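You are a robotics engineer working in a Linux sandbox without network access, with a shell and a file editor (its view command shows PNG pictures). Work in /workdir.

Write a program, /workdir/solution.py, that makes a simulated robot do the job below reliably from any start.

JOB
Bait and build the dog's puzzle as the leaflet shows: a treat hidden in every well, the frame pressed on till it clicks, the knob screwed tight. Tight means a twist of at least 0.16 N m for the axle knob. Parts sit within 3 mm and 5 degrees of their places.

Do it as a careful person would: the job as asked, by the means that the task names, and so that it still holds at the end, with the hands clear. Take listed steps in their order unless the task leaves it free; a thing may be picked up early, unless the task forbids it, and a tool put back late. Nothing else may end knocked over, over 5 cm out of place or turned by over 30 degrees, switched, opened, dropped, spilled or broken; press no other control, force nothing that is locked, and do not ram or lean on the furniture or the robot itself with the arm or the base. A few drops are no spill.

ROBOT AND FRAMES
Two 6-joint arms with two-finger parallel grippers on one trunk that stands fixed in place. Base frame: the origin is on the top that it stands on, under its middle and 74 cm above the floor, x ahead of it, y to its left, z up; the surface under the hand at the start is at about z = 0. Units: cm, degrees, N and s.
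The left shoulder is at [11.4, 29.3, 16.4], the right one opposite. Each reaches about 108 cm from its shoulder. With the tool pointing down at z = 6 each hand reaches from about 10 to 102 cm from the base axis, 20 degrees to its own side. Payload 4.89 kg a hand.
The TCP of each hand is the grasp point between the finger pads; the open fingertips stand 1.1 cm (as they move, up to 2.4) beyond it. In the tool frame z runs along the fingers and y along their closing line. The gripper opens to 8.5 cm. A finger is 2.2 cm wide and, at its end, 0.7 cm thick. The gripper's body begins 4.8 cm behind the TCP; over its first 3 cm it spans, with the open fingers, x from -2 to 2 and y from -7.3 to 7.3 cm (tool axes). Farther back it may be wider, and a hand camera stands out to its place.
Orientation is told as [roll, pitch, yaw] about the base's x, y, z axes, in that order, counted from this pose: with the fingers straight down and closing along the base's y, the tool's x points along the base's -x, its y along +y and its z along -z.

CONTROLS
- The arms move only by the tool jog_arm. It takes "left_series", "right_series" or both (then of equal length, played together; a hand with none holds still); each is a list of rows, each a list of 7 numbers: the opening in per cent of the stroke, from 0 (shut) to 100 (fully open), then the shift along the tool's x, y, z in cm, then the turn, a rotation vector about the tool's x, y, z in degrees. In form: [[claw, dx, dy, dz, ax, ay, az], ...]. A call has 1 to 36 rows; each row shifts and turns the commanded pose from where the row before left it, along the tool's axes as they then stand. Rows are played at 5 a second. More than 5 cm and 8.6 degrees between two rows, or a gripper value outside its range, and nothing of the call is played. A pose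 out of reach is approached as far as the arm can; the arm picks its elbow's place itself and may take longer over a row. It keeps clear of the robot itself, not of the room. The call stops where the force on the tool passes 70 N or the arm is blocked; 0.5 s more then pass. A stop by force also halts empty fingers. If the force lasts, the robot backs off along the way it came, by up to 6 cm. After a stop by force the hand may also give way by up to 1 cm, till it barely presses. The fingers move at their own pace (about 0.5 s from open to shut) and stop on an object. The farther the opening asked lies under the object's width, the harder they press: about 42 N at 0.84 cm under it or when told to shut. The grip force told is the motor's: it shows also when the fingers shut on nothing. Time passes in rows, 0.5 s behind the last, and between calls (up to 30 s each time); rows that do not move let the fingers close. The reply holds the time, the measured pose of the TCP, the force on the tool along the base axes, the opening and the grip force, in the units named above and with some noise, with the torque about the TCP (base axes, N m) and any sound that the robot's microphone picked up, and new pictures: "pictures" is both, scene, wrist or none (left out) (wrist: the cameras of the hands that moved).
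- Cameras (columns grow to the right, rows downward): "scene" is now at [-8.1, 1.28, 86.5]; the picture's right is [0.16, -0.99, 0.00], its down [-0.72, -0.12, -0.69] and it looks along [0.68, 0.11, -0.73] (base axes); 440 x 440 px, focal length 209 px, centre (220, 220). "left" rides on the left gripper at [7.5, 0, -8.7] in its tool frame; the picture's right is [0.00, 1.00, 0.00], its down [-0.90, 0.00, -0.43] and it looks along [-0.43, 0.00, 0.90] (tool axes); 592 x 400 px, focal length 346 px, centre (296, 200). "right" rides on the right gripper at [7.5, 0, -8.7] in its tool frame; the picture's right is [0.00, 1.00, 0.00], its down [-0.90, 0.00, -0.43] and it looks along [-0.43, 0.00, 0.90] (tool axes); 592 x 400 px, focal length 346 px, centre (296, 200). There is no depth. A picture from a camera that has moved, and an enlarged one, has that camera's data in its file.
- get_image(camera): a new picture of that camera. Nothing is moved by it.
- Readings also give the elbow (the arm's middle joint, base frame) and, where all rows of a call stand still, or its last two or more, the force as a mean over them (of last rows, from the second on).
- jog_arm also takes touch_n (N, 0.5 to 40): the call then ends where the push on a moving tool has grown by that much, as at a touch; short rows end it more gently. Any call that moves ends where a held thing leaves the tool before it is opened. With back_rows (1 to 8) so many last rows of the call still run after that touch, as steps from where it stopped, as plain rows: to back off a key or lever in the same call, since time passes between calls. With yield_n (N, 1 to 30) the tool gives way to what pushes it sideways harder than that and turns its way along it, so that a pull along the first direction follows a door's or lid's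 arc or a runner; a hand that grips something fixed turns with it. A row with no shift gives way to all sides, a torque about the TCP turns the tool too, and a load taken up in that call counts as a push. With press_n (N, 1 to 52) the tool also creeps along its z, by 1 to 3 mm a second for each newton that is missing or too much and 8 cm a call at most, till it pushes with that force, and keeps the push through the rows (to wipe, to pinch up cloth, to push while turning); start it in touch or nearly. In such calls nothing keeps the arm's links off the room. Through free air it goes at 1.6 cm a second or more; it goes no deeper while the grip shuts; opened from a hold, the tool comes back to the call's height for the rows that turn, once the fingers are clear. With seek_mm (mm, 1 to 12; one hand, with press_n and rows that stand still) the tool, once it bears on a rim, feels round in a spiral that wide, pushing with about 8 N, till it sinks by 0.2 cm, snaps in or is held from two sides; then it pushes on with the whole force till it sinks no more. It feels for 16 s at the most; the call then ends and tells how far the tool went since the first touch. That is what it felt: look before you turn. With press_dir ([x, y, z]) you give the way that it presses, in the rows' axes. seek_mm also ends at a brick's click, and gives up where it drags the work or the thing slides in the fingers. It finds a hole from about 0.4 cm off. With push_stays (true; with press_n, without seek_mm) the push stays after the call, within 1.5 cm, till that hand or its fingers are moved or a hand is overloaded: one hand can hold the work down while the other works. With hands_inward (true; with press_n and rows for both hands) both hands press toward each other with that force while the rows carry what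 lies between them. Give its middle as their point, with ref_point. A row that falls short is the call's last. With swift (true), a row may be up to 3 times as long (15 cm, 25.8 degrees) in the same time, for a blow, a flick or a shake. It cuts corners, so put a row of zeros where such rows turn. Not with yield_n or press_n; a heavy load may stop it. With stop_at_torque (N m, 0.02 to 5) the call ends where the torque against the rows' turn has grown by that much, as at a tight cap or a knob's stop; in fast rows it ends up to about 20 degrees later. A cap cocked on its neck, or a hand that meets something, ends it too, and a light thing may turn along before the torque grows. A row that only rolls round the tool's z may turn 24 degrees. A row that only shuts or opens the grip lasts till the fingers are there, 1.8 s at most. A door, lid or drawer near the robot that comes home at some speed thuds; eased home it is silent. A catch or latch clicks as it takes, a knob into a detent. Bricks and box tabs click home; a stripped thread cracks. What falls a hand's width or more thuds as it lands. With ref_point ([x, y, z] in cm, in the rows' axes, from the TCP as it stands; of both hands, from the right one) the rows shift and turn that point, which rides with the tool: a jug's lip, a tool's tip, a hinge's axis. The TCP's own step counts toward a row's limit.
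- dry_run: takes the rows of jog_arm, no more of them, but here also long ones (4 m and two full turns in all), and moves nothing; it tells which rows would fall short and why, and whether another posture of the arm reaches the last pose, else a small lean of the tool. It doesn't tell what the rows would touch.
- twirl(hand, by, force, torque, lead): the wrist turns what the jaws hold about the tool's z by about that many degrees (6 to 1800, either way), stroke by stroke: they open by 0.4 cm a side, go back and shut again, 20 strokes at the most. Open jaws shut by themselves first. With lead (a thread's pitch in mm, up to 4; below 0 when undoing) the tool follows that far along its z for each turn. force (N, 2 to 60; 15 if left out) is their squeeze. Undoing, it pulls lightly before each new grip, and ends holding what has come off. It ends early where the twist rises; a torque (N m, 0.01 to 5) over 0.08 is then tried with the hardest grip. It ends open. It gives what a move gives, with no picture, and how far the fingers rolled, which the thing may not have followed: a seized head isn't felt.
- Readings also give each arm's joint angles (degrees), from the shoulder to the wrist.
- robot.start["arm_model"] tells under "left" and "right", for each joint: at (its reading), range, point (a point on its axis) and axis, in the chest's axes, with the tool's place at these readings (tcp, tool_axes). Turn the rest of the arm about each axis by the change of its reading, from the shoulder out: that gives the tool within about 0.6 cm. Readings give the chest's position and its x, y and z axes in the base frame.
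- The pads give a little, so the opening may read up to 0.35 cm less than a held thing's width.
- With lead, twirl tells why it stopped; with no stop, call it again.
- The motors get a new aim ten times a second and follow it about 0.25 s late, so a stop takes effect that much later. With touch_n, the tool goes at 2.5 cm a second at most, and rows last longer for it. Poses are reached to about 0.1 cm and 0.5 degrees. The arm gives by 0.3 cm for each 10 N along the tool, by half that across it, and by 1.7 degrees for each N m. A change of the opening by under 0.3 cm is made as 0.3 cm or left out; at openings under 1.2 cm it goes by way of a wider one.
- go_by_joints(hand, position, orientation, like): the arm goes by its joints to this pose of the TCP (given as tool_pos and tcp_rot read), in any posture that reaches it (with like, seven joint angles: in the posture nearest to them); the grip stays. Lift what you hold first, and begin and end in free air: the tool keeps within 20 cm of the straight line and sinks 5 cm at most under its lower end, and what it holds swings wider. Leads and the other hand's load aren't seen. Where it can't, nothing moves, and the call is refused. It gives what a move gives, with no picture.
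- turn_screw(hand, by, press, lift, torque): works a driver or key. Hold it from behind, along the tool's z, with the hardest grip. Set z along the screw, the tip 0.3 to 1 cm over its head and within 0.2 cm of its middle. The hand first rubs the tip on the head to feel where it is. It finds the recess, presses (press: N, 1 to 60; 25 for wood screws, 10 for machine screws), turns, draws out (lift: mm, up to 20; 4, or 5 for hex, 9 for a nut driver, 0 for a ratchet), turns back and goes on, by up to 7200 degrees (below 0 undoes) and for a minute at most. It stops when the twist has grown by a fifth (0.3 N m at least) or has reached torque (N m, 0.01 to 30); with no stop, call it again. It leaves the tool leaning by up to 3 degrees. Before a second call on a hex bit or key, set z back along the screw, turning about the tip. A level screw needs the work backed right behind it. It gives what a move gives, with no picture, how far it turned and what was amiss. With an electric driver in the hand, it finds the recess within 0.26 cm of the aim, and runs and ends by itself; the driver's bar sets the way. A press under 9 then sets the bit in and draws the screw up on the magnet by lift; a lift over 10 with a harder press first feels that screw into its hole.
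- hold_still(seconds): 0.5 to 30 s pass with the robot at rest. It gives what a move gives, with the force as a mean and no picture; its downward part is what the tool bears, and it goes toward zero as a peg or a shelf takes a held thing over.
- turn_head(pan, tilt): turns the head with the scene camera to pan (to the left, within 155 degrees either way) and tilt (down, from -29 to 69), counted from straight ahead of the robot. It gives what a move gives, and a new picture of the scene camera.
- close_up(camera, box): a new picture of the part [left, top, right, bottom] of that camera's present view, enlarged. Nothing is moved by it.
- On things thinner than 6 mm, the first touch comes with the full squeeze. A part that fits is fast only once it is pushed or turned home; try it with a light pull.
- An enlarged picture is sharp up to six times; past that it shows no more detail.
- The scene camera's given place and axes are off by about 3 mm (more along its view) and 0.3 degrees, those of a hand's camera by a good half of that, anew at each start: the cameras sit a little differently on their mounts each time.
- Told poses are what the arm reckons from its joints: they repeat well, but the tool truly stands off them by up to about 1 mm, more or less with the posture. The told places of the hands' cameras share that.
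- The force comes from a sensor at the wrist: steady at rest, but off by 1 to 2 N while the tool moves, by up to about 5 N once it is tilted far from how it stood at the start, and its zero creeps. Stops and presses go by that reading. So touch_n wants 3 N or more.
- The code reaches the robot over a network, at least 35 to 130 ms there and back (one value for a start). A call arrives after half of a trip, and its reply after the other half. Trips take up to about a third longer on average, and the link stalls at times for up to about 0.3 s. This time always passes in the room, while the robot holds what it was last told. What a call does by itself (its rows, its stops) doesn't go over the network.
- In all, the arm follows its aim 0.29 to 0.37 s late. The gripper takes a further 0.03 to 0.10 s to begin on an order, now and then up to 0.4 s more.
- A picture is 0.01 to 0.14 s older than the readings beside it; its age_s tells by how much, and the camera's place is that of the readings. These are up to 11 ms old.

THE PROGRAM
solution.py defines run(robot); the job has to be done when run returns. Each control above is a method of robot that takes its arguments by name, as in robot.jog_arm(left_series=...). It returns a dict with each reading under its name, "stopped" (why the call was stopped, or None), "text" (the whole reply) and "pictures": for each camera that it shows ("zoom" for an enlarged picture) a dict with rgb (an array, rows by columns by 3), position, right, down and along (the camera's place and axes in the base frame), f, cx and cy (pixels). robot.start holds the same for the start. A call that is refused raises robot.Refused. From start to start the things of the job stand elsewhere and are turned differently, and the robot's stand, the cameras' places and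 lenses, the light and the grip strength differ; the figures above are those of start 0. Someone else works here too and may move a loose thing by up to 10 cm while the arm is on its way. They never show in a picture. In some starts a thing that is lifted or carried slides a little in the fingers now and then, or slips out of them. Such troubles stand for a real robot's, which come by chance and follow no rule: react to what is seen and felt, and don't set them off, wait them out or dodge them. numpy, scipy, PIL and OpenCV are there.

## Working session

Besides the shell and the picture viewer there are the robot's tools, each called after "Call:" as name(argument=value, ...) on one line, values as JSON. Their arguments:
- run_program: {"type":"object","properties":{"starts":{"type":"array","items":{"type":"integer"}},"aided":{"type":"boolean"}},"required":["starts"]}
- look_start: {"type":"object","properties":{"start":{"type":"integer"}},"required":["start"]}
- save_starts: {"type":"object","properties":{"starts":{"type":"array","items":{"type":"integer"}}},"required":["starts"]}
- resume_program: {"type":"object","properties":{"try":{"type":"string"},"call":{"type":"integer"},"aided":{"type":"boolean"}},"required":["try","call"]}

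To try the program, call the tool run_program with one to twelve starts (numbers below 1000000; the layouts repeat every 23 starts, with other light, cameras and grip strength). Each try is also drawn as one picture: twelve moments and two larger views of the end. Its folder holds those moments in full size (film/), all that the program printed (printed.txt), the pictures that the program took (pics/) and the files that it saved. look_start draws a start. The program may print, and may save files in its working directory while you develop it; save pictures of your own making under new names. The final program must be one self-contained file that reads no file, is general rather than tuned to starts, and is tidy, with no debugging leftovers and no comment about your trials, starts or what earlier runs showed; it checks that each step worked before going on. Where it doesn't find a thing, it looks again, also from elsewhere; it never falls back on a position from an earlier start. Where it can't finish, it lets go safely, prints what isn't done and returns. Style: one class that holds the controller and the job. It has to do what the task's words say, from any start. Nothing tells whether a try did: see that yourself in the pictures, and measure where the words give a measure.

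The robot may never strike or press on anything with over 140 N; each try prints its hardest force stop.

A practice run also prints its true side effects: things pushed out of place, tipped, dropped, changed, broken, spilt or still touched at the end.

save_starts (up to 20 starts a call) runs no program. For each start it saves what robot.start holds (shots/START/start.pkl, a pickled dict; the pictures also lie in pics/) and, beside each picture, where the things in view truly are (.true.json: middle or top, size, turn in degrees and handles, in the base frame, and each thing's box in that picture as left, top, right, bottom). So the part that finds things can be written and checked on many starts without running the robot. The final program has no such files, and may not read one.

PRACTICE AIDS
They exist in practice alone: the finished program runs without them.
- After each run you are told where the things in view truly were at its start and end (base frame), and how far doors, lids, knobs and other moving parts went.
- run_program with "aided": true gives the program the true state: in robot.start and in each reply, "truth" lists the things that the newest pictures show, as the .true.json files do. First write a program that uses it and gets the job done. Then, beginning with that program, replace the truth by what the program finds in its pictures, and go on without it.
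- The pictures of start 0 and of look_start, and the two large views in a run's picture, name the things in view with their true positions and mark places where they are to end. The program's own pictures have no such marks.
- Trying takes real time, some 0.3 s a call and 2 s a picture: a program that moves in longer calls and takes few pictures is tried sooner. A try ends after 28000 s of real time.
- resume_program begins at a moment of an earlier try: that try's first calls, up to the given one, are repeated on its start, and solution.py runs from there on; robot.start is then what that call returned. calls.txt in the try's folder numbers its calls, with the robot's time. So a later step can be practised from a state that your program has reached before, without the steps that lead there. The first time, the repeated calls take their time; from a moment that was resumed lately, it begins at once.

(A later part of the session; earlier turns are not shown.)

```bash
cd /workdir && ls && wc -l src/*.py && cat mk.py && cat ed.py
```

```text
base_x.py
cal.pkl
dbg.py
dbgf.py
e1.py
e2.py
e3.py
e4.py
e5.py
e6.py
easels.pkl
ed.py
exp.py
fall.py
grid.py
keep
lg.sh
lib.py
meas.py
mk.py
mkfall.py
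mont.py
ov.py
ov2.py
p1.py
p2.py
p3.py
p4.py
p5.py
p6.py
pics
runs
shots
sm.sh
solution.py
src
src_022
src_025
src_026
start0
t1.py
t10.py
t11.py
t12.py
t13.py
t14.py
t15.py
t16.py
t17.py
t18.py
t19.py
t2.py
t20.py
t21.py
t22.py
t23.py
t24.py
t25.py
t26.py
t27.py
t28.py
t29.py
t3.py
t30.py
t31.py
t32.py
t33.py
t34.py
t35.py
t36.py
t37.py
t38.py
t39.py
t4.py
t5.py
t6.py
t7.py
t8.py
t9.py
tr.py
  256 src/a_head.py
  153 src/b_motion.py
  265 src/c_vision.py
  345 src/d_find.py
  214 src/e_plan.py
  377 src/f_job.py
 1610 total
"""mk.py [clean] | [only=1,2,3] [resume=RUNDIR:STEP]"""
import sys,glob,pickle,base64,zlib
src=''.join(open(f).read() for f in sorted(glob.glob('src/*.py')))
a=dict(x.split('=') if '=' in x else (x,1) for x in sys.argv[1:])
if 'clean' not in a:
    st,first=None,0
    if 'resume' in a:
        d,first=a['resume'].split(':'); S=pickle.load(open(f'runs/{d}/dbg.pkl','rb'))['states']; n,b=(first[1:],S[int(first[1:])]) if first[0]=='@' else S['step'+first]; first=0 if first[0]=='@' else first; st=base64.b64encode(zlib.compress(b)).decode(); print('resume at call',n)
    src+=open('dbg.py').read()+f"STATE={st!r}\nFIRST={first}\nONLY={'['+a['only']+']' if 'only' in a else None}\nEXTRA=[]\n"
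if 'exp' in a: src+=open('exp.py').read()
compile(src,'s','exec'); open('solution.py','w').write(src)
import re,glob
def sub(a,b):
    hits=[f for f in glob.glob('src/*.py') if a in open(f).read()]
    assert len(hits)==1 and open(hits[0]).read().count(a)==1,(hits,a)
    s=open(hits[0]).read(); open(hits[0],'w').write(s.replace(a,b))
def method(name,new):
    """replace a whole method (with decorator)"""
    for f in glob.glob('src/*.py'):
        s=open(f).read()
        m=re.search(r'(    @staticmethod\n)?    def %s\(.*?(?=\n    @staticmethod|\n    def |\n    # -----|\n\ndef |\n\Z)'%name,s,re.S)
        if m:
            open(f,'w').write(s[:m.start()]+new.strip('\n')+'\n'+s[m.end():] if new.strip() else s[:m.start()]+s[m.end()+1:]); return
    raise KeyError(name)
Run 022 (27,44,49,51,52,55) debug build: all 6 OK, no side effects (took 4.3 h on the clock). Untested layouts w/ current code: 2,7,8,11,12,15,16,18,22
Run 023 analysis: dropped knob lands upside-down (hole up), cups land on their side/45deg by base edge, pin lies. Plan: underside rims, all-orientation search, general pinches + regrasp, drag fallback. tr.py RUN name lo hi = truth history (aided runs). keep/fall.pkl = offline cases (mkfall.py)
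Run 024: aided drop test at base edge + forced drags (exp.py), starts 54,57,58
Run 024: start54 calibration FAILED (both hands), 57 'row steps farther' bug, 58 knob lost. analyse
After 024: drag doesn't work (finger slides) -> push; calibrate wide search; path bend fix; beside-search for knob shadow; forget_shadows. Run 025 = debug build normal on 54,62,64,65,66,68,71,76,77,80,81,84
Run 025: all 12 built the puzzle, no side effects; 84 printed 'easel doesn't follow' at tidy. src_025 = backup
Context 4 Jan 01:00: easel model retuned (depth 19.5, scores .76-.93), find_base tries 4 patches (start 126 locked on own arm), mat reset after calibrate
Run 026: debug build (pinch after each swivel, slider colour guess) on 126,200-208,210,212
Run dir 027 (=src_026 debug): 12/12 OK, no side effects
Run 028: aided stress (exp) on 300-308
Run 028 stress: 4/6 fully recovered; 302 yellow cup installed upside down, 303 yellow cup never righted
```

```bash
cd /workdir && cat src/a_head.py src/b_motion.py
```

```text
"""Baits and builds the dog's puzzle in the order of its leaflet.

Lengths are in cm, angles in degrees, poses are 4 x 4 matrices in the robot's base frame.
Every part is found by its colour, measured by fitting its outline to pictures, and
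measured again in the hand and in its place.
"""
from collections import namedtuple
from itertools import product, takewhile
from operator import attrgetter

import cv2
import numpy as np
from scipy.optimize import least_squares
from scipy.spatial import ConvexHull, KDTree
from scipy.spatial.transform import Rotation

UP = np.array([0.0, 0.0, 1.0])
FINGERS_DOWN = np.diag([-1.0, 1.0, -1.0, 1.0])
CORNERS = np.array(list(product((-1, 1), repeat=3)))
LATTICE = np.array(list(product(np.linspace(-1, 1, 9), (-1, 0, 1), np.linspace(-1, 1, 9))))


def shift(x=0.0, y=0.0, z=0.0):
    pose = np.eye(4)
    pose[:3, 3] = x, y, z
    return pose


def turn(x=0.0, y=0.0, z=0.0):
    """The turn by a rotation vector."""
    pose = np.eye(4)
    pose[:3, :3] = cv2.Rodrigues(np.radians([x, y, z]))[0]
    return pose


def inverse(pose):
    return np.linalg.inv(pose)


def carry(pose, points):
    return np.asarray(points, float) @ pose[:3, :3].T + pose[:3, 3]


def turned_about(pose, point, rotation):
    return shift(*point) @ turn(*rotation) @ shift(*-np.asarray(point)) @ pose


def rotation_of(pose):
    return Rotation.from_matrix(pose[:3, :3]).as_rotvec(degrees=True)


def swing(start, end):
    """The rotation vector of the shortest turn from one direction to another."""
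    axis = np.cross(start, end)
    size = np.linalg.norm(axis)
    return np.degrees(np.arctan2(size, np.dot(start, end))) * axis / max(size, 1e-12)


def angle_between(one, other):
    return np.linalg.norm(swing(one, other))


def tilt_of(pose):
    return np.degrees(np.arccos(np.clip(pose[2, 2], -1, 1)))


def yaw_of(pose):
    return np.degrees(np.arctan2(pose[1, 0] - pose[0, 1], pose[0, 0] + pose[1, 1]))


def wrap(angle, period=360.0):
    return (angle + period / 2) % period - period / 2


def apart(one, other):
    """The level distance between two poses."""
    return np.linalg.norm(one[:2, 3] - other[:2, 3])


def same_part(one, other, within=1.5):
    return one.kind == other.kind and apart(one.pose, other.pose) < within


def circle(radius, z, x=0.0, y=0.0, count=32):
    angles = np.linspace(0, 2 * np.pi, count, endpoint=False)
    return np.c_[x + radius * np.cos(angles), y + radius * np.sin(angles), np.full(count, z)]


def oblong(half_x, half_y, radius, z):
    points = carry(turn(z=0.1), circle(radius, z))
    points[:, :2] += np.sign(points[:, :2]) * [half_x - radius, half_y - radius]
    return points


def lobes(radius, z):
    return circle(radius * (1 + 0.045 * np.cos(np.arange(64) * np.pi / 4)), z, count=64)


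def lathe(*profile, section=circle):
    return np.vstack([section(radius, z) for radius, z in profile])


def prism(outline, height):
    return np.vstack([outline, outline + height * UP])


def swivel(z):
    points = np.vstack([circle(1.62, z, x=-3.48), circle(2.42, z, x=3.28)])
    return points[ConvexHull(points[:, :2]).vertices]


def height_of(kind):
    return PIECES[kind][0][:, 2].max()


def flipped(kind):
    """The pose of a part that is turned upside down in its own place."""
    return shift(z=height_of(kind)) @ turn(x=180)


def skin(corners):
    """Points all over the convex hull of the corners."""
    faces = corners[ConvexHull(corners).simplices]
    points = np.linspace(faces, np.roll(faces, 1, axis=1), 32).reshape(-1, 3)
    return points[np.unique(np.round(points / 0.3), axis=0, return_index=True)[1]]


# Places on the puzzle's base, from the middle of its top face.
AXLE, PIN_HOLE, SWIVEL_WELL = (-5.18, -8.96), (-1.7, -8.96), (1.6, -9.0)
SLIDER_WELLS = [(-5.0, 0.0), (5.0, 0.0)]
CONE_WELLS = [(5.8, 8.2), (0.0, 10.8), (-5.8, 8.2)]
WELL_FLOOR, RAIL_HEIGHT, AXLE_HEIGHT = -1.4, 0.8, 7.2
MAT_TOP, BASE_TOP = 1.0, 3.2
MAT_PLACE = shift(3, 0, MAT_TOP - BASE_TOP)
MAT_HALF, BASE_HALF = (17.0, 43.0), (9.5, 14.5)
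TABLE = np.array([(x, y, -MAT_TOP) for x in (-38, 21) for y in (-60, 60)])
IRONING_BOARD_Y, IRONING_BOARD_TOP = -56.0, 15.0
EASEL_HALF, EASEL_HEIGHT, EASEL_LEAN, EASEL_DEPTH = 21.05, 26.3, 15.3, 19.5
EASEL_CLEAR_X = 29.5    # with its foot this far straight ahead, both shoulders swing past it

# A shape is made of convex pieces, listed from the top down, and of rims: sharp edges that
# show from above. Its origin is the middle of its underside.
PIECES = {
    "treat": [lathe((1.15, 0), (1.3, 0.15), (1.3, 1.05), (1.15, 1.2))],
    "slider": [lathe((0.78, 0.7), (0.78, 2.55), (0.55, 2.8)), prism(oblong(2.4, 2.2, 0.4, 0), 0.7)],
    "frame": [prism(oblong(9.0, 2.92, 0.6, 0), 0.9)],
    "cone": [lathe((1.1, 2.9), (1.1, 4.3), (0.8, 4.6)),
             lathe((2.1, 0), (2.2, 0.1), (2.2, 0.95), (2.0, 1.6), (1.1, 2.9))],
    "orange cup": [prism(swivel(0), 2.0)],
    "yellow cup": [prism(swivel(0), 2.0)],
    "lid": [prism(swivel(0), 1.0)],
    "ring": [lathe((1.34, 0), (1.4, 0.06), (1.4, 0.74), (1.34, 0.8))],
    "knob": [lathe((1.35, 0.4), (1.62, 0.6), (1.62, 1.95), (1.31, 2.2), section=lobes),
             lathe((1.1, 0), (1.1, 0.4))],
    "pin": [lathe((0.9, 6.0), (0.9, 7.9), (0.6, 8.2)), lathe((0.25, 0), (0.4, 0.25), (0.4, 6.0))],
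    "holder": [lathe((1.4, 0), (1.4, 2.2))],
    "axle": [lathe((0.6, 0), (0.6, 5.8), (0.4, AXLE_HEIGHT))],
    "rail": [prism(oblong(9.0, 2.9, 0.5, 0), RAIL_HEIGHT)],
    "base": [prism(oblong(*BASE_HALF, 2.3, -2.2), 2.2)],
    "mat": [oblong(16.55, 42.55, 0.2, 0)],
    "easel": [np.array([(x, y, z) for x, z in ((0, 0.4), (-EASEL_LEAN, EASEL_HEIGHT))
                        for y in (-EASEL_HALF, EASEL_HALF)]),
              np.array([(x, y, 0.2) for x in (-1, -EASEL_DEPTH)
                        for y in (-EASEL_HALF, EASEL_HALF)])],
}
# What a part hides in a picture: of the frame, only its bars.
MASKS = dict(PIECES, frame=[(x, y, 0.45) + CORNERS * (*half, 0.45) for side in (-1, 1)
                            for x, y, half in ((8 * side, 0, (1, 2.9)), (0, 2.3 * side, (9, 0.6)))])
CUP_RIMS = [circle(0.63, 2, x=-3.48), circle(0.44, 2), circle(1.63, 2, x=3.28), swivel(2)]
RIMS = {
    "treat": [circle(1.3, 1.05)],
    "slider": [circle(0.55, 2.8), oblong(2.4, 2.2, 0.4, 0.7)],
    "frame": [oblong(6.97, 1.67, 0.5, 0.9), circle(0.34, 0.9, x=8.3), circle(0.34, 0.9, x=-8.3),
              oblong(9.0, 2.92, 0.6, 0.9)],
    "cone": [circle(0.8, 4.6), circle(1.1, 4.3)],
    "orange cup": CUP_RIMS,
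    "yellow cup": CUP_RIMS,
    "lid": [circle(0.63, 1, x=-3.48), circle(0.44, 1), swivel(1)],
    "ring": [circle(0.64, 0.7), circle(1.4, 0.74)],
    "knob": [lobes(1.31, 2.2), lobes(1.62, 1.95)],
    "pin": [circle(0.6, 8.2)],
    "base": ([circle(1.63, 0, *well) for well in SLIDER_WELLS + [SWIVEL_WELL]]
             + [circle(2.26, 0, *well) for well in CONE_WELLS] + [circle(0.42, 0, *PIN_HOLE)]),
}
TWO_SIDED = {"ring", "treat", "lid", "frame"}
UNDERSIDE_RIMS = {
    "slider": [oblong(2.4, 2.2, 0.4, 0)],
    "cone": [circle(1.7, 0), circle(2.1, 0)],
    "knob": [circle(0.42, 0.1), circle(0.52, 0), circle(1.1, 0), lobes(1.62, 0.6)],
    **{cup: [rim - UP for rim in RIMS["lid"]] for cup in ("orange cup", "yellow cup")},
    **{kind: [carry(flipped(kind), rim) for rim in RIMS[kind]] for kind in TWO_SIDED},
}
SKINS = {kind: np.vstack([skin(piece) for piece in pieces])
         for kind, pieces in PIECES.items() if kind not in ("base", "mat", "easel")}
SKINS.update({kind: SKINS[kind][(np.abs(SKINS[kind][:, :2]) > window).any(1)]
              for kind, window in (("rail", (7.5, 2.2)), ("frame", (7.0, 1.7)))})
SKINS["easel"] = np.array(
    [(-(EASEL_LEAN + 1) * up, y, EASEL_HEIGHT * up)
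     for up in np.linspace(0, 1, 21) for y in np.linspace(-EASEL_HALF, EASEL_HALF, 29)]
    + [(-EASEL_DEPTH + 3.3 * up, y, 25 * up)
       for up in np.linspace(0, 1, 21) for y in (-12.6, 12.6)])

# count: how many there are; symmetry: the least turn that leaves it alike; level: the height of
# what shows most from above. The fingers take it at `grip` (x, and the height of their tips),
# where it is `width` across, closing along its y or turned from that by steps of `grip_step`.
Kind = namedtuple("Kind", "count symmetry level width grip grip_step")
ROUND = 15
KINDS = {
    "cone": Kind(3, ROUND, 1.3, 2.2, (0, 2.9), ROUND),
    "slider": Kind(2, 180, 0.6, 1.6, (0, 1.1), 90),
    "frame": Kind(1, 180, 0.6, 5.8, (0, 0.18), 180),
    "lid": Kind(1, 360, 0.6, 4.05, (-1, 0.2), 180),
    "yellow cup": Kind(1, 360, 1.2, 4.05, (-1, 0.4), 180),
    "orange cup": Kind(1, 360, 1.2, 4.05, (-1, 0.4), 180),
    "pin": Kind(1, ROUND, 7.1, 1.8, (0, 6.2), ROUND),
    "treat": Kind(8, ROUND, 0.7, 2.6, (0, 0.35), ROUND),
    "ring": Kind(1, ROUND, 0.6, 2.8, (0, 0.18), ROUND),
    "knob": Kind(1, 45, 1.6, 3.25, (0, 0.45), 45),
}
PLAIN = {"ring", "knob"}
SWIVELS = {"orange cup", "yellow cup", "lid"}
STUBBY = {"ring", "treat", "knob"}
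Part = namedtuple("Part", "kind pose score", defaults=[1.0])
Load = namedtuple("Load", "kind in_hand")
SCORE = attrgetter("score")
# How far a guessed pose may be off, as three shifts and three turns.
SLIDING, FLAT, ANYHOW = (1, 0.05, 0, 0, 0, 0), (1, 1, 0.03, 0.1, 0.1, 20), (1, 1, 1, 20, 20, 20)
# How a part may be tilted: fairly upright, on its side, or upside down.
TILTS = ((0, 13, 35, 55), (90,), (130, 155, 180))

SIDE = {"left": 1, "right": -1}
PARKED = {"left": shift(30, 27.5, 36) @ FINGERS_DOWN, "right": shift(36, -32, 34) @ FINGERS_DOWN}
# Places over the mat, for the left hand, from which the table is looked over.
SURVEY, SECOND_SURVEY = ((-12, 30), (-2, 12)), ((6, 34), (-16, 20))
FULL_OPENING, FIRM_SQUEEZE = 8.5, 1.0
GENTLE_FORCE, LEAST_FORCE = 1.75, 0.45
# The knuckles, the gripper's body and the camera in the tool's frame: (middle, half size).
HAND_BOXES = [((0, 0, -7.2), (2, 6.2, 2.4)), ((0, 0, -18.2), (4, 4, 10.4)),
              ((7, 0, -10.4), (3.5, 2.8, 3))]
PIN_AT_REST = 85.0      # its tilt when it lies on its head's rim and its tip
TIGHTENING_TWIST, THREAD_LEAD = 0.24, 1.25
PUSH = 3.5
ATTEMPTS = 12


class Unfinished(Exception):
    """A step of the job can't be done."""


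class Setback(Unfinished):
    """An attempt has failed, and another one may do better."""


class PuzzleBuilder:
    """Moves the arms, reads the pictures and builds the puzzle."""

    def __init__(self, robot):
        self.robot = robot
        self.now = dict(robot.start)
        self.opening = {hand: FULL_OPENING for hand in SIDE}
        self.mount = {camera: np.eye(4) for camera in ("scene", *SIDE)}
        self.grey = {camera: np.log([101.0, 99.0, 96.0]) for camera in self.mount}
        self.wide = {camera: self.develop(robot.start["pictures"][camera], camera)
                     for camera in self.mount}
        self.hand = "right"
        self.at_rest = True
        self.sounds = ""
        self.base = self.mat = self.easel = self.easel_home = self.holder = None
        self.load = None        # the part in the fingers
        self.stray = None       # where a part was lost, or was left badly seated
        self.fallen = set()     # the kinds of which a part has gone astray
        self.loose = []         # the parts that lie about
        self.mistaken = []      # spots that turned out to be no part
        self.tried = []         # the parts that the hand has reached for
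        self.failed_grips = []  # the poses in which it has come back empty
        self.placed = [Part("axle", shift(*AXLE)), Part("rail", shift())]

    # ------------------------------------------------------------------ motion

    def call(self, control, **arguments):
        reply = getattr(self.robot, control)(**arguments)
        self.now.update(reply)
        self.at_rest = control == "hold_still"
        self.sounds += str(reply.get("heard", ""))
        return reply

    def rest(self):
        if not self.at_rest:
            self.call("hold_still", seconds=0.5)

    def reading(self, name):
        return np.array(self.now[f"{self.hand}_{name}"])

    def tool(self, hand=None):
        hand = hand or self.hand
        pose = shift(*self.now[hand + "_tool_pos"])
        pose[:3, :3] = Rotation.from_euler("xyz", self.now[hand + "_tcp_rot"], True).as_matrix()
        return pose @ FINGERS_DOWN

    def heading(self, pose):
        """The direction in which the arm points when its tool has this pose."""
        side = SIDE[self.hand]
        x, y = carry(pose, -24.2 * UP)[:2] - [6, 42 * side]
        return np.degrees(np.arctan2(y, x) + side * np.arcsin(13.4 / max(np.hypot(x, y), 13.4)))

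    def stance(self, pose):
        """The tool's place, lean and yaw; the yaw is counted as the wrist has to turn."""
        heading = self.heading(pose)
        return np.r_[pose[:3, 3], swing(UP, -pose[:3, 2])[:2],
                     heading + wrap(yaw_of(pose @ FINGERS_DOWN) - heading)]

    def path(self, start, goal, stride, bend=8):
        first, last = self.stance(start), self.stance(goal)
        way = last - first
        count = max(np.linalg.norm(way[:3]) / stride, (np.hypot(*way[3:5]) + abs(way[5])) / bend)
        return [shift(*at[:3]) @ turn(*at[3:5]) @ turn(z=at[5]) @ FINGERS_DOWN
                for at in np.linspace(first, last, int(count) + 2)]

    def series(self, steps):
        claw = 100 * float(np.clip(self.opening[self.hand] / FULL_OPENING, 0, 1))
        return {self.hand + "_series":
                [[claw, *step[:3, 3].tolist(), *rotation_of(step).tolist()] for step in steps]}

    def jog(self, steps, **options):
        reply = self.call("jog_arm", **self.series(steps), **options)
        if self.load and not self.holding():
            raise Setback(f"the {self.load.kind} has slipped from the fingers")
        return reply

    @staticmethod
    def strides(poses):
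        return [inverse(one) @ other for one, other in zip(poses, poses[1:])]

    def short_of_easel(self, poses):
        """The poses of a path up to where the arm would meet the easel."""
        if self.easel is None:
            return poses
        least = min(self.arm_gap(poses[0], self.easel) - 0.02, -0.2)
        return list(takewhile(lambda pose: self.arm_gap(pose, self.easel) > least, poses))

    def reaches(self, *goals):
        """Whether the arm can take up these poses, one after the other."""
        poses = [self.tool()]
        for goal in goals:
            poses += self.path(poses[-1], goal, 40, 40)[1:]
        if len(self.short_of_easel(poses)) < len(poses):
            return False
        return "fall short" not in self.robot.dry_run(**self.series(self.strides(poses)))["text"]

    def move(self, goal, stride=4.0, **options):
        """Moves the tool straight to the goal; tells whether it got there."""
        steps = self.strides(self.short_of_easel(self.path(self.tool(), goal, stride)))
        for first in range(0, len(steps), 36):
            if self.jog(steps[first:first + 36], **options)["stopped"]:
                break
        miss = inverse(goal) @ self.tool()
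        return np.linalg.norm(miss[:3, 3]) < 0.8 and np.linalg.norm(rotation_of(miss)) < 3

    def settle(self, goal):
        """Comes to the goal repeatedly by the same run-up, which takes out the motors' play."""
        away = inverse(goal) @ shift(0.4, 0.4, 0.7) @ turned_about(goal, goal[:3, 3], [1.5] * 3)
        self.move(goal)
        for _ in range(4):
            miss = inverse(self.tool()) @ goal
            if np.linalg.norm(miss[:2, 3]) < 0.02 and np.abs(rotation_of(miss)).max() < 0.13:
                break
            self.jog([miss @ away, np.eye(4), np.eye(4), inverse(away), np.eye(4)])

    def rise(self, height, stride=2.0):
        self.move(shift(z=height) @ self.tool(), stride)

    def sink_to(self, height):
        """Feels its way down, giving way to the sides; tells whether it got to the height."""
        before = np.inf
        while self.tool()[2, 3] < before - 0.15:
            before = self.tool()[2, 3]
            self.move(shift(z=height - before) @ self.tool(), 0.2, touch_n=6, yield_n=2)
            if self.tool()[2, 3] < height + 0.3:
                return True
        return False

    def set_opening(self, width):
        self.opening[self.hand] = width
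        self.jog([np.eye(4)] * 2)

    def travel(self, goal):
        """Goes up, across and down to the goal, as low as the things in between allow."""
        start, things = self.tool(), self.obstacles()
        width = max(self.reading("width"), self.opening[self.hand])

        def clear(one, other):
            return all(min(self.gaps(pose, width, things, self.load)) > 0.8
                       for pose in self.path(one, other, 1.5))

        for level in max(start[2, 3], goal[2, 3]) + np.arange(16):
            up, across = (shift(z=level - pose[2, 3]) @ pose for pose in (start, goal))
            if clear(up, across):
                break
        legs = [up] * int(level > start[2, 3]) + [across] + [goal] * int(level > goal[2, 3])
        for leg, after in zip(legs, legs[1:] + [None]):
            if not self.move(leg) and (after is None or not clear(self.tool(), after)):
                raise Setback("the arm was stopped on its way")

    def use(self, hand):
        """Parks the working hand if the other one is wanted."""
        if hand != self.hand:
            self.travel(PARKED[self.hand])
            self.hand = hand
```

```bash
cd /workdir && cat src/c_vision.py
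```

```text
    # ------------------------------------------------------------------ pictures

    @staticmethod
    def project(view, points):
        seen = carry(view["to_camera"], points)
        return view["centre"] + view["f"] * seen[..., :2] / np.maximum(seen[..., 2:], 0.5)

    @staticmethod
    def sample(image, pixels):
        maps = (pixels.reshape(len(pixels), -1, 2) - 0.5).astype(np.float32)
        values = cv2.remap(image, maps, None, cv2.INTER_LINEAR)
        return values.reshape(pixels.shape[:-1] + image.shape[2:])

    def paint(self, mask, view, points, value):
        hull = cv2.convexHull(self.project(view, points).astype(np.float32))
        cv2.fillConvexPoly(mask, np.round(hull - 0.5).astype(np.int32), value)

    def develop(self, picture, camera):
        """A view: the picture's redness, yellowness and brightness, and its true camera pose."""
        told = shift(*picture["position"])
        told[:3, :3] = np.c_[picture["right"], picture["down"], picture["along"]]
        pose = told @ self.mount[camera]
        light = np.log(cv2.GaussianBlur(picture["rgb"].astype(np.float32), (0, 0), 0.8) + 8)
        red, green, blue = np.moveaxis(light - self.grey[camera], -1, 0).astype(np.float32)
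        view = {"told": told, "pose": pose, "to_camera": inverse(pose),
                "f": picture["f"], "centre": np.array([picture["cx"], picture["cy"]]),
                "colour": np.dstack([red - green, green - blue, green])}
        free = np.zeros(green.shape, np.float32)
        free[1:-1, 1:-1] = 1
        view["carrier"] = np.eye(4) if camera == "scene" else self.tool(camera)
        if camera != "scene":
            for middle, half in self.finger_boxes(self.now[camera + "_width"] + 0.1):
                self.paint(free, view, carry(view["carrier"], middle + (half + 0.1) * CORNERS), 0)
        view["free"] = cv2.erode(free, np.ones((5, 5)))
        return view

    def look(self, camera=None):
        camera = camera or self.hand
        self.rest()
        picture = self.robot.get_image(camera=camera)["pictures"][camera]
        self.wide[camera] = self.develop(picture, camera)
        return self.wide[camera]

    def zoom(self, kind, pose, margin, camera=None):
        """An enlarged view of a part and a margin around it."""
        camera = camera or self.hand
        self.rest()
        wide = self.wide[camera]
        if camera != "scene":
            pose = wide["carrier"] @ inverse(self.tool()) @ pose
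        points = carry(pose, np.vstack(PIECES[kind]))[:, None] + 0.7 * margin * CORNERS
        pixels = self.project(wide, points.reshape(-1, 3))
        low = np.clip(pixels.min(0), 0, 2 * wide["centre"] - 40)
        high = np.clip(pixels.max(0), low + 40, 2 * wide["centre"])
        reply = self.robot.close_up(camera=camera, box=[int(edge) for edge in (*low, *high)])
        return self.develop(reply["pictures"]["zoom"], camera)

    def without(self, view, parts):
        """The view with these parts blanked out."""
        free = view["free"].copy()
        for part in parts:
            for piece in MASKS[part.kind]:
                points = (piece[:, None] + 0.12 * CORNERS).reshape(-1, 3)
                self.paint(free, view, carry(part.pose, points), 0)
        return dict(view, free=free)

    def balance(self, view, camera):
        """Takes the mat as the grey by which this camera's colours are judged."""
        grid = np.array(list(product(range(-15, 16), range(-42, 43), [0])), float)
        pixels = self.project(view, carry(self.mat, grid[np.abs(grid[:, 1]) > 17]))
        seen = self.sample(view["free"], pixels) > 0.5
        red, yellow, bright = np.median(self.sample(view["colour"], pixels)[seen], axis=0)
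        self.grey[camera] = self.grey[camera] + bright + [red, 0, -yellow]
        view["colour"] -= np.float32([red, yellow, bright])

    def likeness(self, kind, colour):
        """How much each colour in the hand's camera is that of the part: 1 for fully."""
        red, yellow, bright = np.moveaxis(colour, -1, 0)

        def ramp(value, none, full):
            return np.clip((value - none) / (full - none), 0, 1)

        # To an overexposed camera a treat's top is yellow, and only a cup's hollows are orange.
        ceiling = np.log(255) - self.grey[self.hand][0]
        glare = ramp(ceiling, 0.65, 0.5)
        if kind == "treat":
            burnt = 0.7 * glare * (red + bright > ceiling) * ramp(yellow, 0.48, 0.58)
            return np.maximum(ramp(red + yellow, 0.6, 1.0) * ramp(red - 0.3 * yellow, 0.0, 0.08)
                              * ramp(red - 0.8 * yellow, 0.06, -0.02), burnt)
        if kind == "slider":
            return ramp(red, 0.0, 0.14) * ramp(yellow, -0.08, -0.28)
        if kind == "cone":
            return ramp(red, 0.0, -0.12) * ramp(yellow, -0.05, -0.2)
        if kind == "frame":
            return ramp(red, -0.08, -0.25) * ramp(np.abs(yellow) + 0.45 * red, 0.05, -0.03)
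        if kind == "lid":
            return ramp(red, -0.04, -0.18) * ramp(yellow + 0.45 * red, -0.03, 0.07)
        if kind == "yellow cup":
            return ramp(yellow - 2.2 * red, 0.15, 0.35) * ramp(red, -0.15, -0.08)
        if kind == "orange cup":
            return (ramp(red - 0.28 * yellow + 0.19 * bright, 0.18, 0.31)
                    * ramp(yellow - 0.25 * red, 0.03, 0.1) * (1 + 2 * glare))
        if kind == "pin":
            return ramp(red - 1.6 * np.abs(yellow), 0.15, 0.35)
        plain = ramp(np.abs(red) + np.abs(yellow), 0.42, 0.25)
        if kind == "knob":
            return plain * ramp(bright, 0.35, -0.9)
        return plain * ramp(bright, 0.1, 0.5) * ramp(yellow, 0.35, 0.08)

    def colour_share(self, kind, pose, view):
        """How much of the part's place has its colour in the view."""
        pixels = self.project(view, carry(pose, SKINS[kind]))
        seen = self.sample(view["free"], pixels)
        like = self.likeness(kind, self.sample(view["colour"], pixels))
        return (like * seen).sum() / max(seen.sum(), 1)

    def has_colour(self, part, view):
        """Whether the view shows the part's colour in its place; the black knob may gleam."""
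        return self.colour_share(*part[:2], view) > (0.05 if part.kind == "knob" else 0.2)

    # ------------------------------------------------------------------ outlines

    def edges(self, kind, pose, view):
        """Points on the part's visible edges: (places, picture normals, is on the outline)."""
        loops = []
        for piece in PIECES[kind]:
            points = carry(pose, piece)
            pixels = self.project(view, points)
            order = cv2.convexHull(pixels.astype(np.float32), returnPoints=False)[:, 0]
            loops.append((points[order], pixels[order]))
        outlines = len(loops)
        sight = view["pose"][:3, 3] - pose[:3, 3]
        facing = sight @ pose[:3, 2] / np.linalg.norm(sight)
        rims = (RIMS if facing > 0 else UNDERSIDE_RIMS).get(kind, []) if abs(facing) > 0.3 else []
        tops = [(np.sign(facing) * points[:, 2]).max() for points in PIECES[kind] + rims]
        loops += [(carry(pose, rim), self.project(view, carry(pose, rim))) for rim in rims]
        sides = []
        for points, pixels in loops:
            run = np.r_[pixels[1:], pixels[:1]] - pixels
            length = np.hypot(*run.T) + 1e-9
            sides.append((length, run[:, ::-1] * [1, -1] / length[:, None]))
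        spacing = max(sum(length.sum() for length, _ in sides) / 240, 2.0)
        found = []
        for index, ((points, _), (length, normals)) in enumerate(zip(loops, sides)):
            along = np.interp(np.arange(0, length.sum(), spacing), np.r_[0, length.cumsum()],
                              np.arange(len(length) + 1))
            side, share = along.astype(int) % len(length), (along % 1)[:, None]
            places = points[side] * (1 - share) + points[(side + 1) % len(points)] * share
            pixels, shown = self.project(view, places), np.ones(len(places), bool)
            for other in range(outlines):
                if other != index and (index < outlines or tops[other] > tops[index] + 0.4):
                    walls = sides[other][1]
                    shown &= (pixels @ walls.T - (loops[other][1] * walls).sum(1)).max(1) > 1
            found.append((places[shown], normals[side][shown],
                          np.full(shown.sum(), index < outlines)))
        return [np.concatenate(column) for column in zip(*found)]

    def match(self, kind, pose, view, reach):
        """Looks across each edge, up to `reach` cm, for the edge in the picture.

        Gives the edge points, their normals, how far off the picture's edges are (pixels)
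        and how distinct they are (0 to 1).
        """
        places, normals, outer = self.edges(kind, pose, view)
        pixels = self.project(view, places)
        span = max(reach * view["f"] / np.linalg.norm(places.mean(0) - view["pose"][:3, 3]), 2.5)
        seen = self.sample(view["free"], pixels) > 0.5
        if seen.sum() < 8:
            return places[:0], normals[:0], np.zeros(0), np.zeros(0)
        places, normals, outer, pixels = places[seen], normals[seen], outer[seen], pixels[seen]
        step = max(span / 12, 1.0)
        count = int(span / step) + 2
        offsets = np.arange(-count, count + 1) * step
        line = pixels[:, None] + offsets[None, :, None] * normals[:, None]
        aside = (normals[:, ::-1] * [1.5, -1.5])[:, None]
        colour = sum(self.sample(view["colour"], line + k * aside) for k in (-1, 0, 1)) / 3
        change = colour[:, 2:] - colour[:, :-2]
        strength = np.linalg.norm(change * [1, 1, 0.6], axis=-1)
        if kind in KINDS and kind not in PLAIN:
            like = self.likeness(kind, colour)
            leaving = np.clip(like[:, :-2] - like[:, 2:], -0.1, 0.3)
            strength *= np.where(outer[:, None], 0.5 + 5 * leaving, 1)
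        free = self.sample(view["free"], line) > 0.5
        strength *= free[:, 2:] & free[:, :-2]
        before, here, after = strength[:, :-2], strength[:, 1:-1], strength[:, 2:]
        nearness = np.exp(-(offsets[2:-2] / span) ** 2)
        merit = ((here >= before) & (here > after)) * np.sqrt(here) * nearness
        best = np.arange(len(places)), merit.argmax(1)
        before, here, after = before[best], here[best], after[best]
        peak = np.clip((after - before) / np.maximum(4 * here - 2 * (before + after), 1e-6), -1, 1)
        distinct = (merit[best] > 0) * here ** 2 / (here ** 2 + 0.04 ** 2)
        return places, normals, offsets[2:-2][best[1]] + peak * step, distinct

    def fit(self, kind, guess, views, slack, reaches=(0.8, 0.5, 0.3, 0.2, 0.12, 0.08, 0.05),
            axes=np.eye(3)):
        """Moves a guessed pose till the part's edges lie on those in the views.

        `slack` is how far the guess may be off: three shifts and three turns along `axes`.
        """
        pose, moved = guess, np.zeros(6)
        slack = np.r_[slack[:3], np.radians(slack[3:])]
        for reach in reaches:
            middle = self.middle(kind, pose)
            normal, pull = np.eye(6), -moved
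            for view in views:
                places, normals, off, weight = self.match(kind, pose, view, reach)
                seen = carry(view["to_camera"], places)
                way = np.c_[normals, -(normals * seen[:, :2]).sum(1) / seen[:, 2]]
                way = way @ view["pose"][:3, :3].T
                rows = np.c_[way @ axes, np.cross(places - middle, way) @ axes] * slack
                pixel = seen[:, 2] / view["f"]
                spread = np.maximum(0.4 * reach, 0.7 * pixel)
                weight = weight / (spread ** 2 + (off * pixel) ** 2) / 4
                normal += rows.T @ (rows * weight[:, None])
                pull += rows.T @ (off * pixel * weight)
            step = np.linalg.solve(normal, pull)
            moved += step
            step = step * slack
            pose = shift(*axes @ step[:3]) @ turned_about(pose, middle, np.degrees(axes @ step[3:]))
        return pose

    def agreement(self, kind, pose, views):
        """The share of the part's edges that the views show where this pose has them."""
        shares = []
        for view in views:
            places, _, off, distinct = self.match(kind, pose, view, 0.1)
            if not len(places):
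                return 0.0
            scale = view["f"] / np.linalg.norm(places.mean(0) - view["pose"][:3, 3])
            shares.append(np.mean(distinct * np.exp(-(off / max(0.045 * scale, 1.3)) ** 2)))
        return float(np.mean(shares))

    def evidence(self, part, views):
        """Ranks fits that show different sides of a part: the more edges agree, the better."""
        places = np.vstack([self.edges(part.kind, part.pose, view)[0] for view in views])
        length = np.minimum(np.linalg.norm(np.diff(places, axis=0), axis=1), 0.5).sum()
        sunk = min(self.ground(places).min(), BASE_TOP + WELL_FLOOR) - 0.3 - self.lowest(*part[:2])
        return (part.score - 0.4 - max(sunk, 0)) * length

    def best_fit(self, kind, guesses, views, slack, axes=np.eye(3)):
        """The best of the fits from several guesses and from poses scattered around the best."""
        def rated(guess, reaches):
            pose = self.fit(kind, guess, views, slack, reaches, axes)
            sunk = max(-0.3 - self.lowest(kind, pose), 0)
            return Part(kind, pose, self.agreement(kind, pose, views) - sunk)

        fine = (0.3, 0.2, 0.2, 0.12, 0.12, 0.08, 0.05)
        rough = sorted((rated(guess, (1.2, 0.8, 0.5, 0.3, 0.2)) for guess in guesses), key=SCORE)
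        best = max((rated(part.pose, fine) for part in rough[-5:]), key=SCORE)
        scatter = np.where(np.greater(slack, [0.5] * 3 + [5] * 3), np.minimum(slack, ANYHOW), 0)
        for step in np.random.default_rng(0).normal(0, 0.4, (8 * (scatter > 0).sum(), 6)) * scatter:
            guess = turned_about(best.pose, self.middle(kind, best.pose), axes @ step[3:])
            other = rated(shift(*axes @ step[:3]) @ guess, (0.8, 0.5) + fine)
            if other.score > best.score + 0.02:
                best = other
        return best

    @staticmethod
    def middle(kind, pose):
        return carry(pose, UP * height_of(kind) / 2)

    @staticmethod
    def lowest(kind, pose):
        return carry(pose, np.vstack(PIECES[kind]))[:, 2].min()
```

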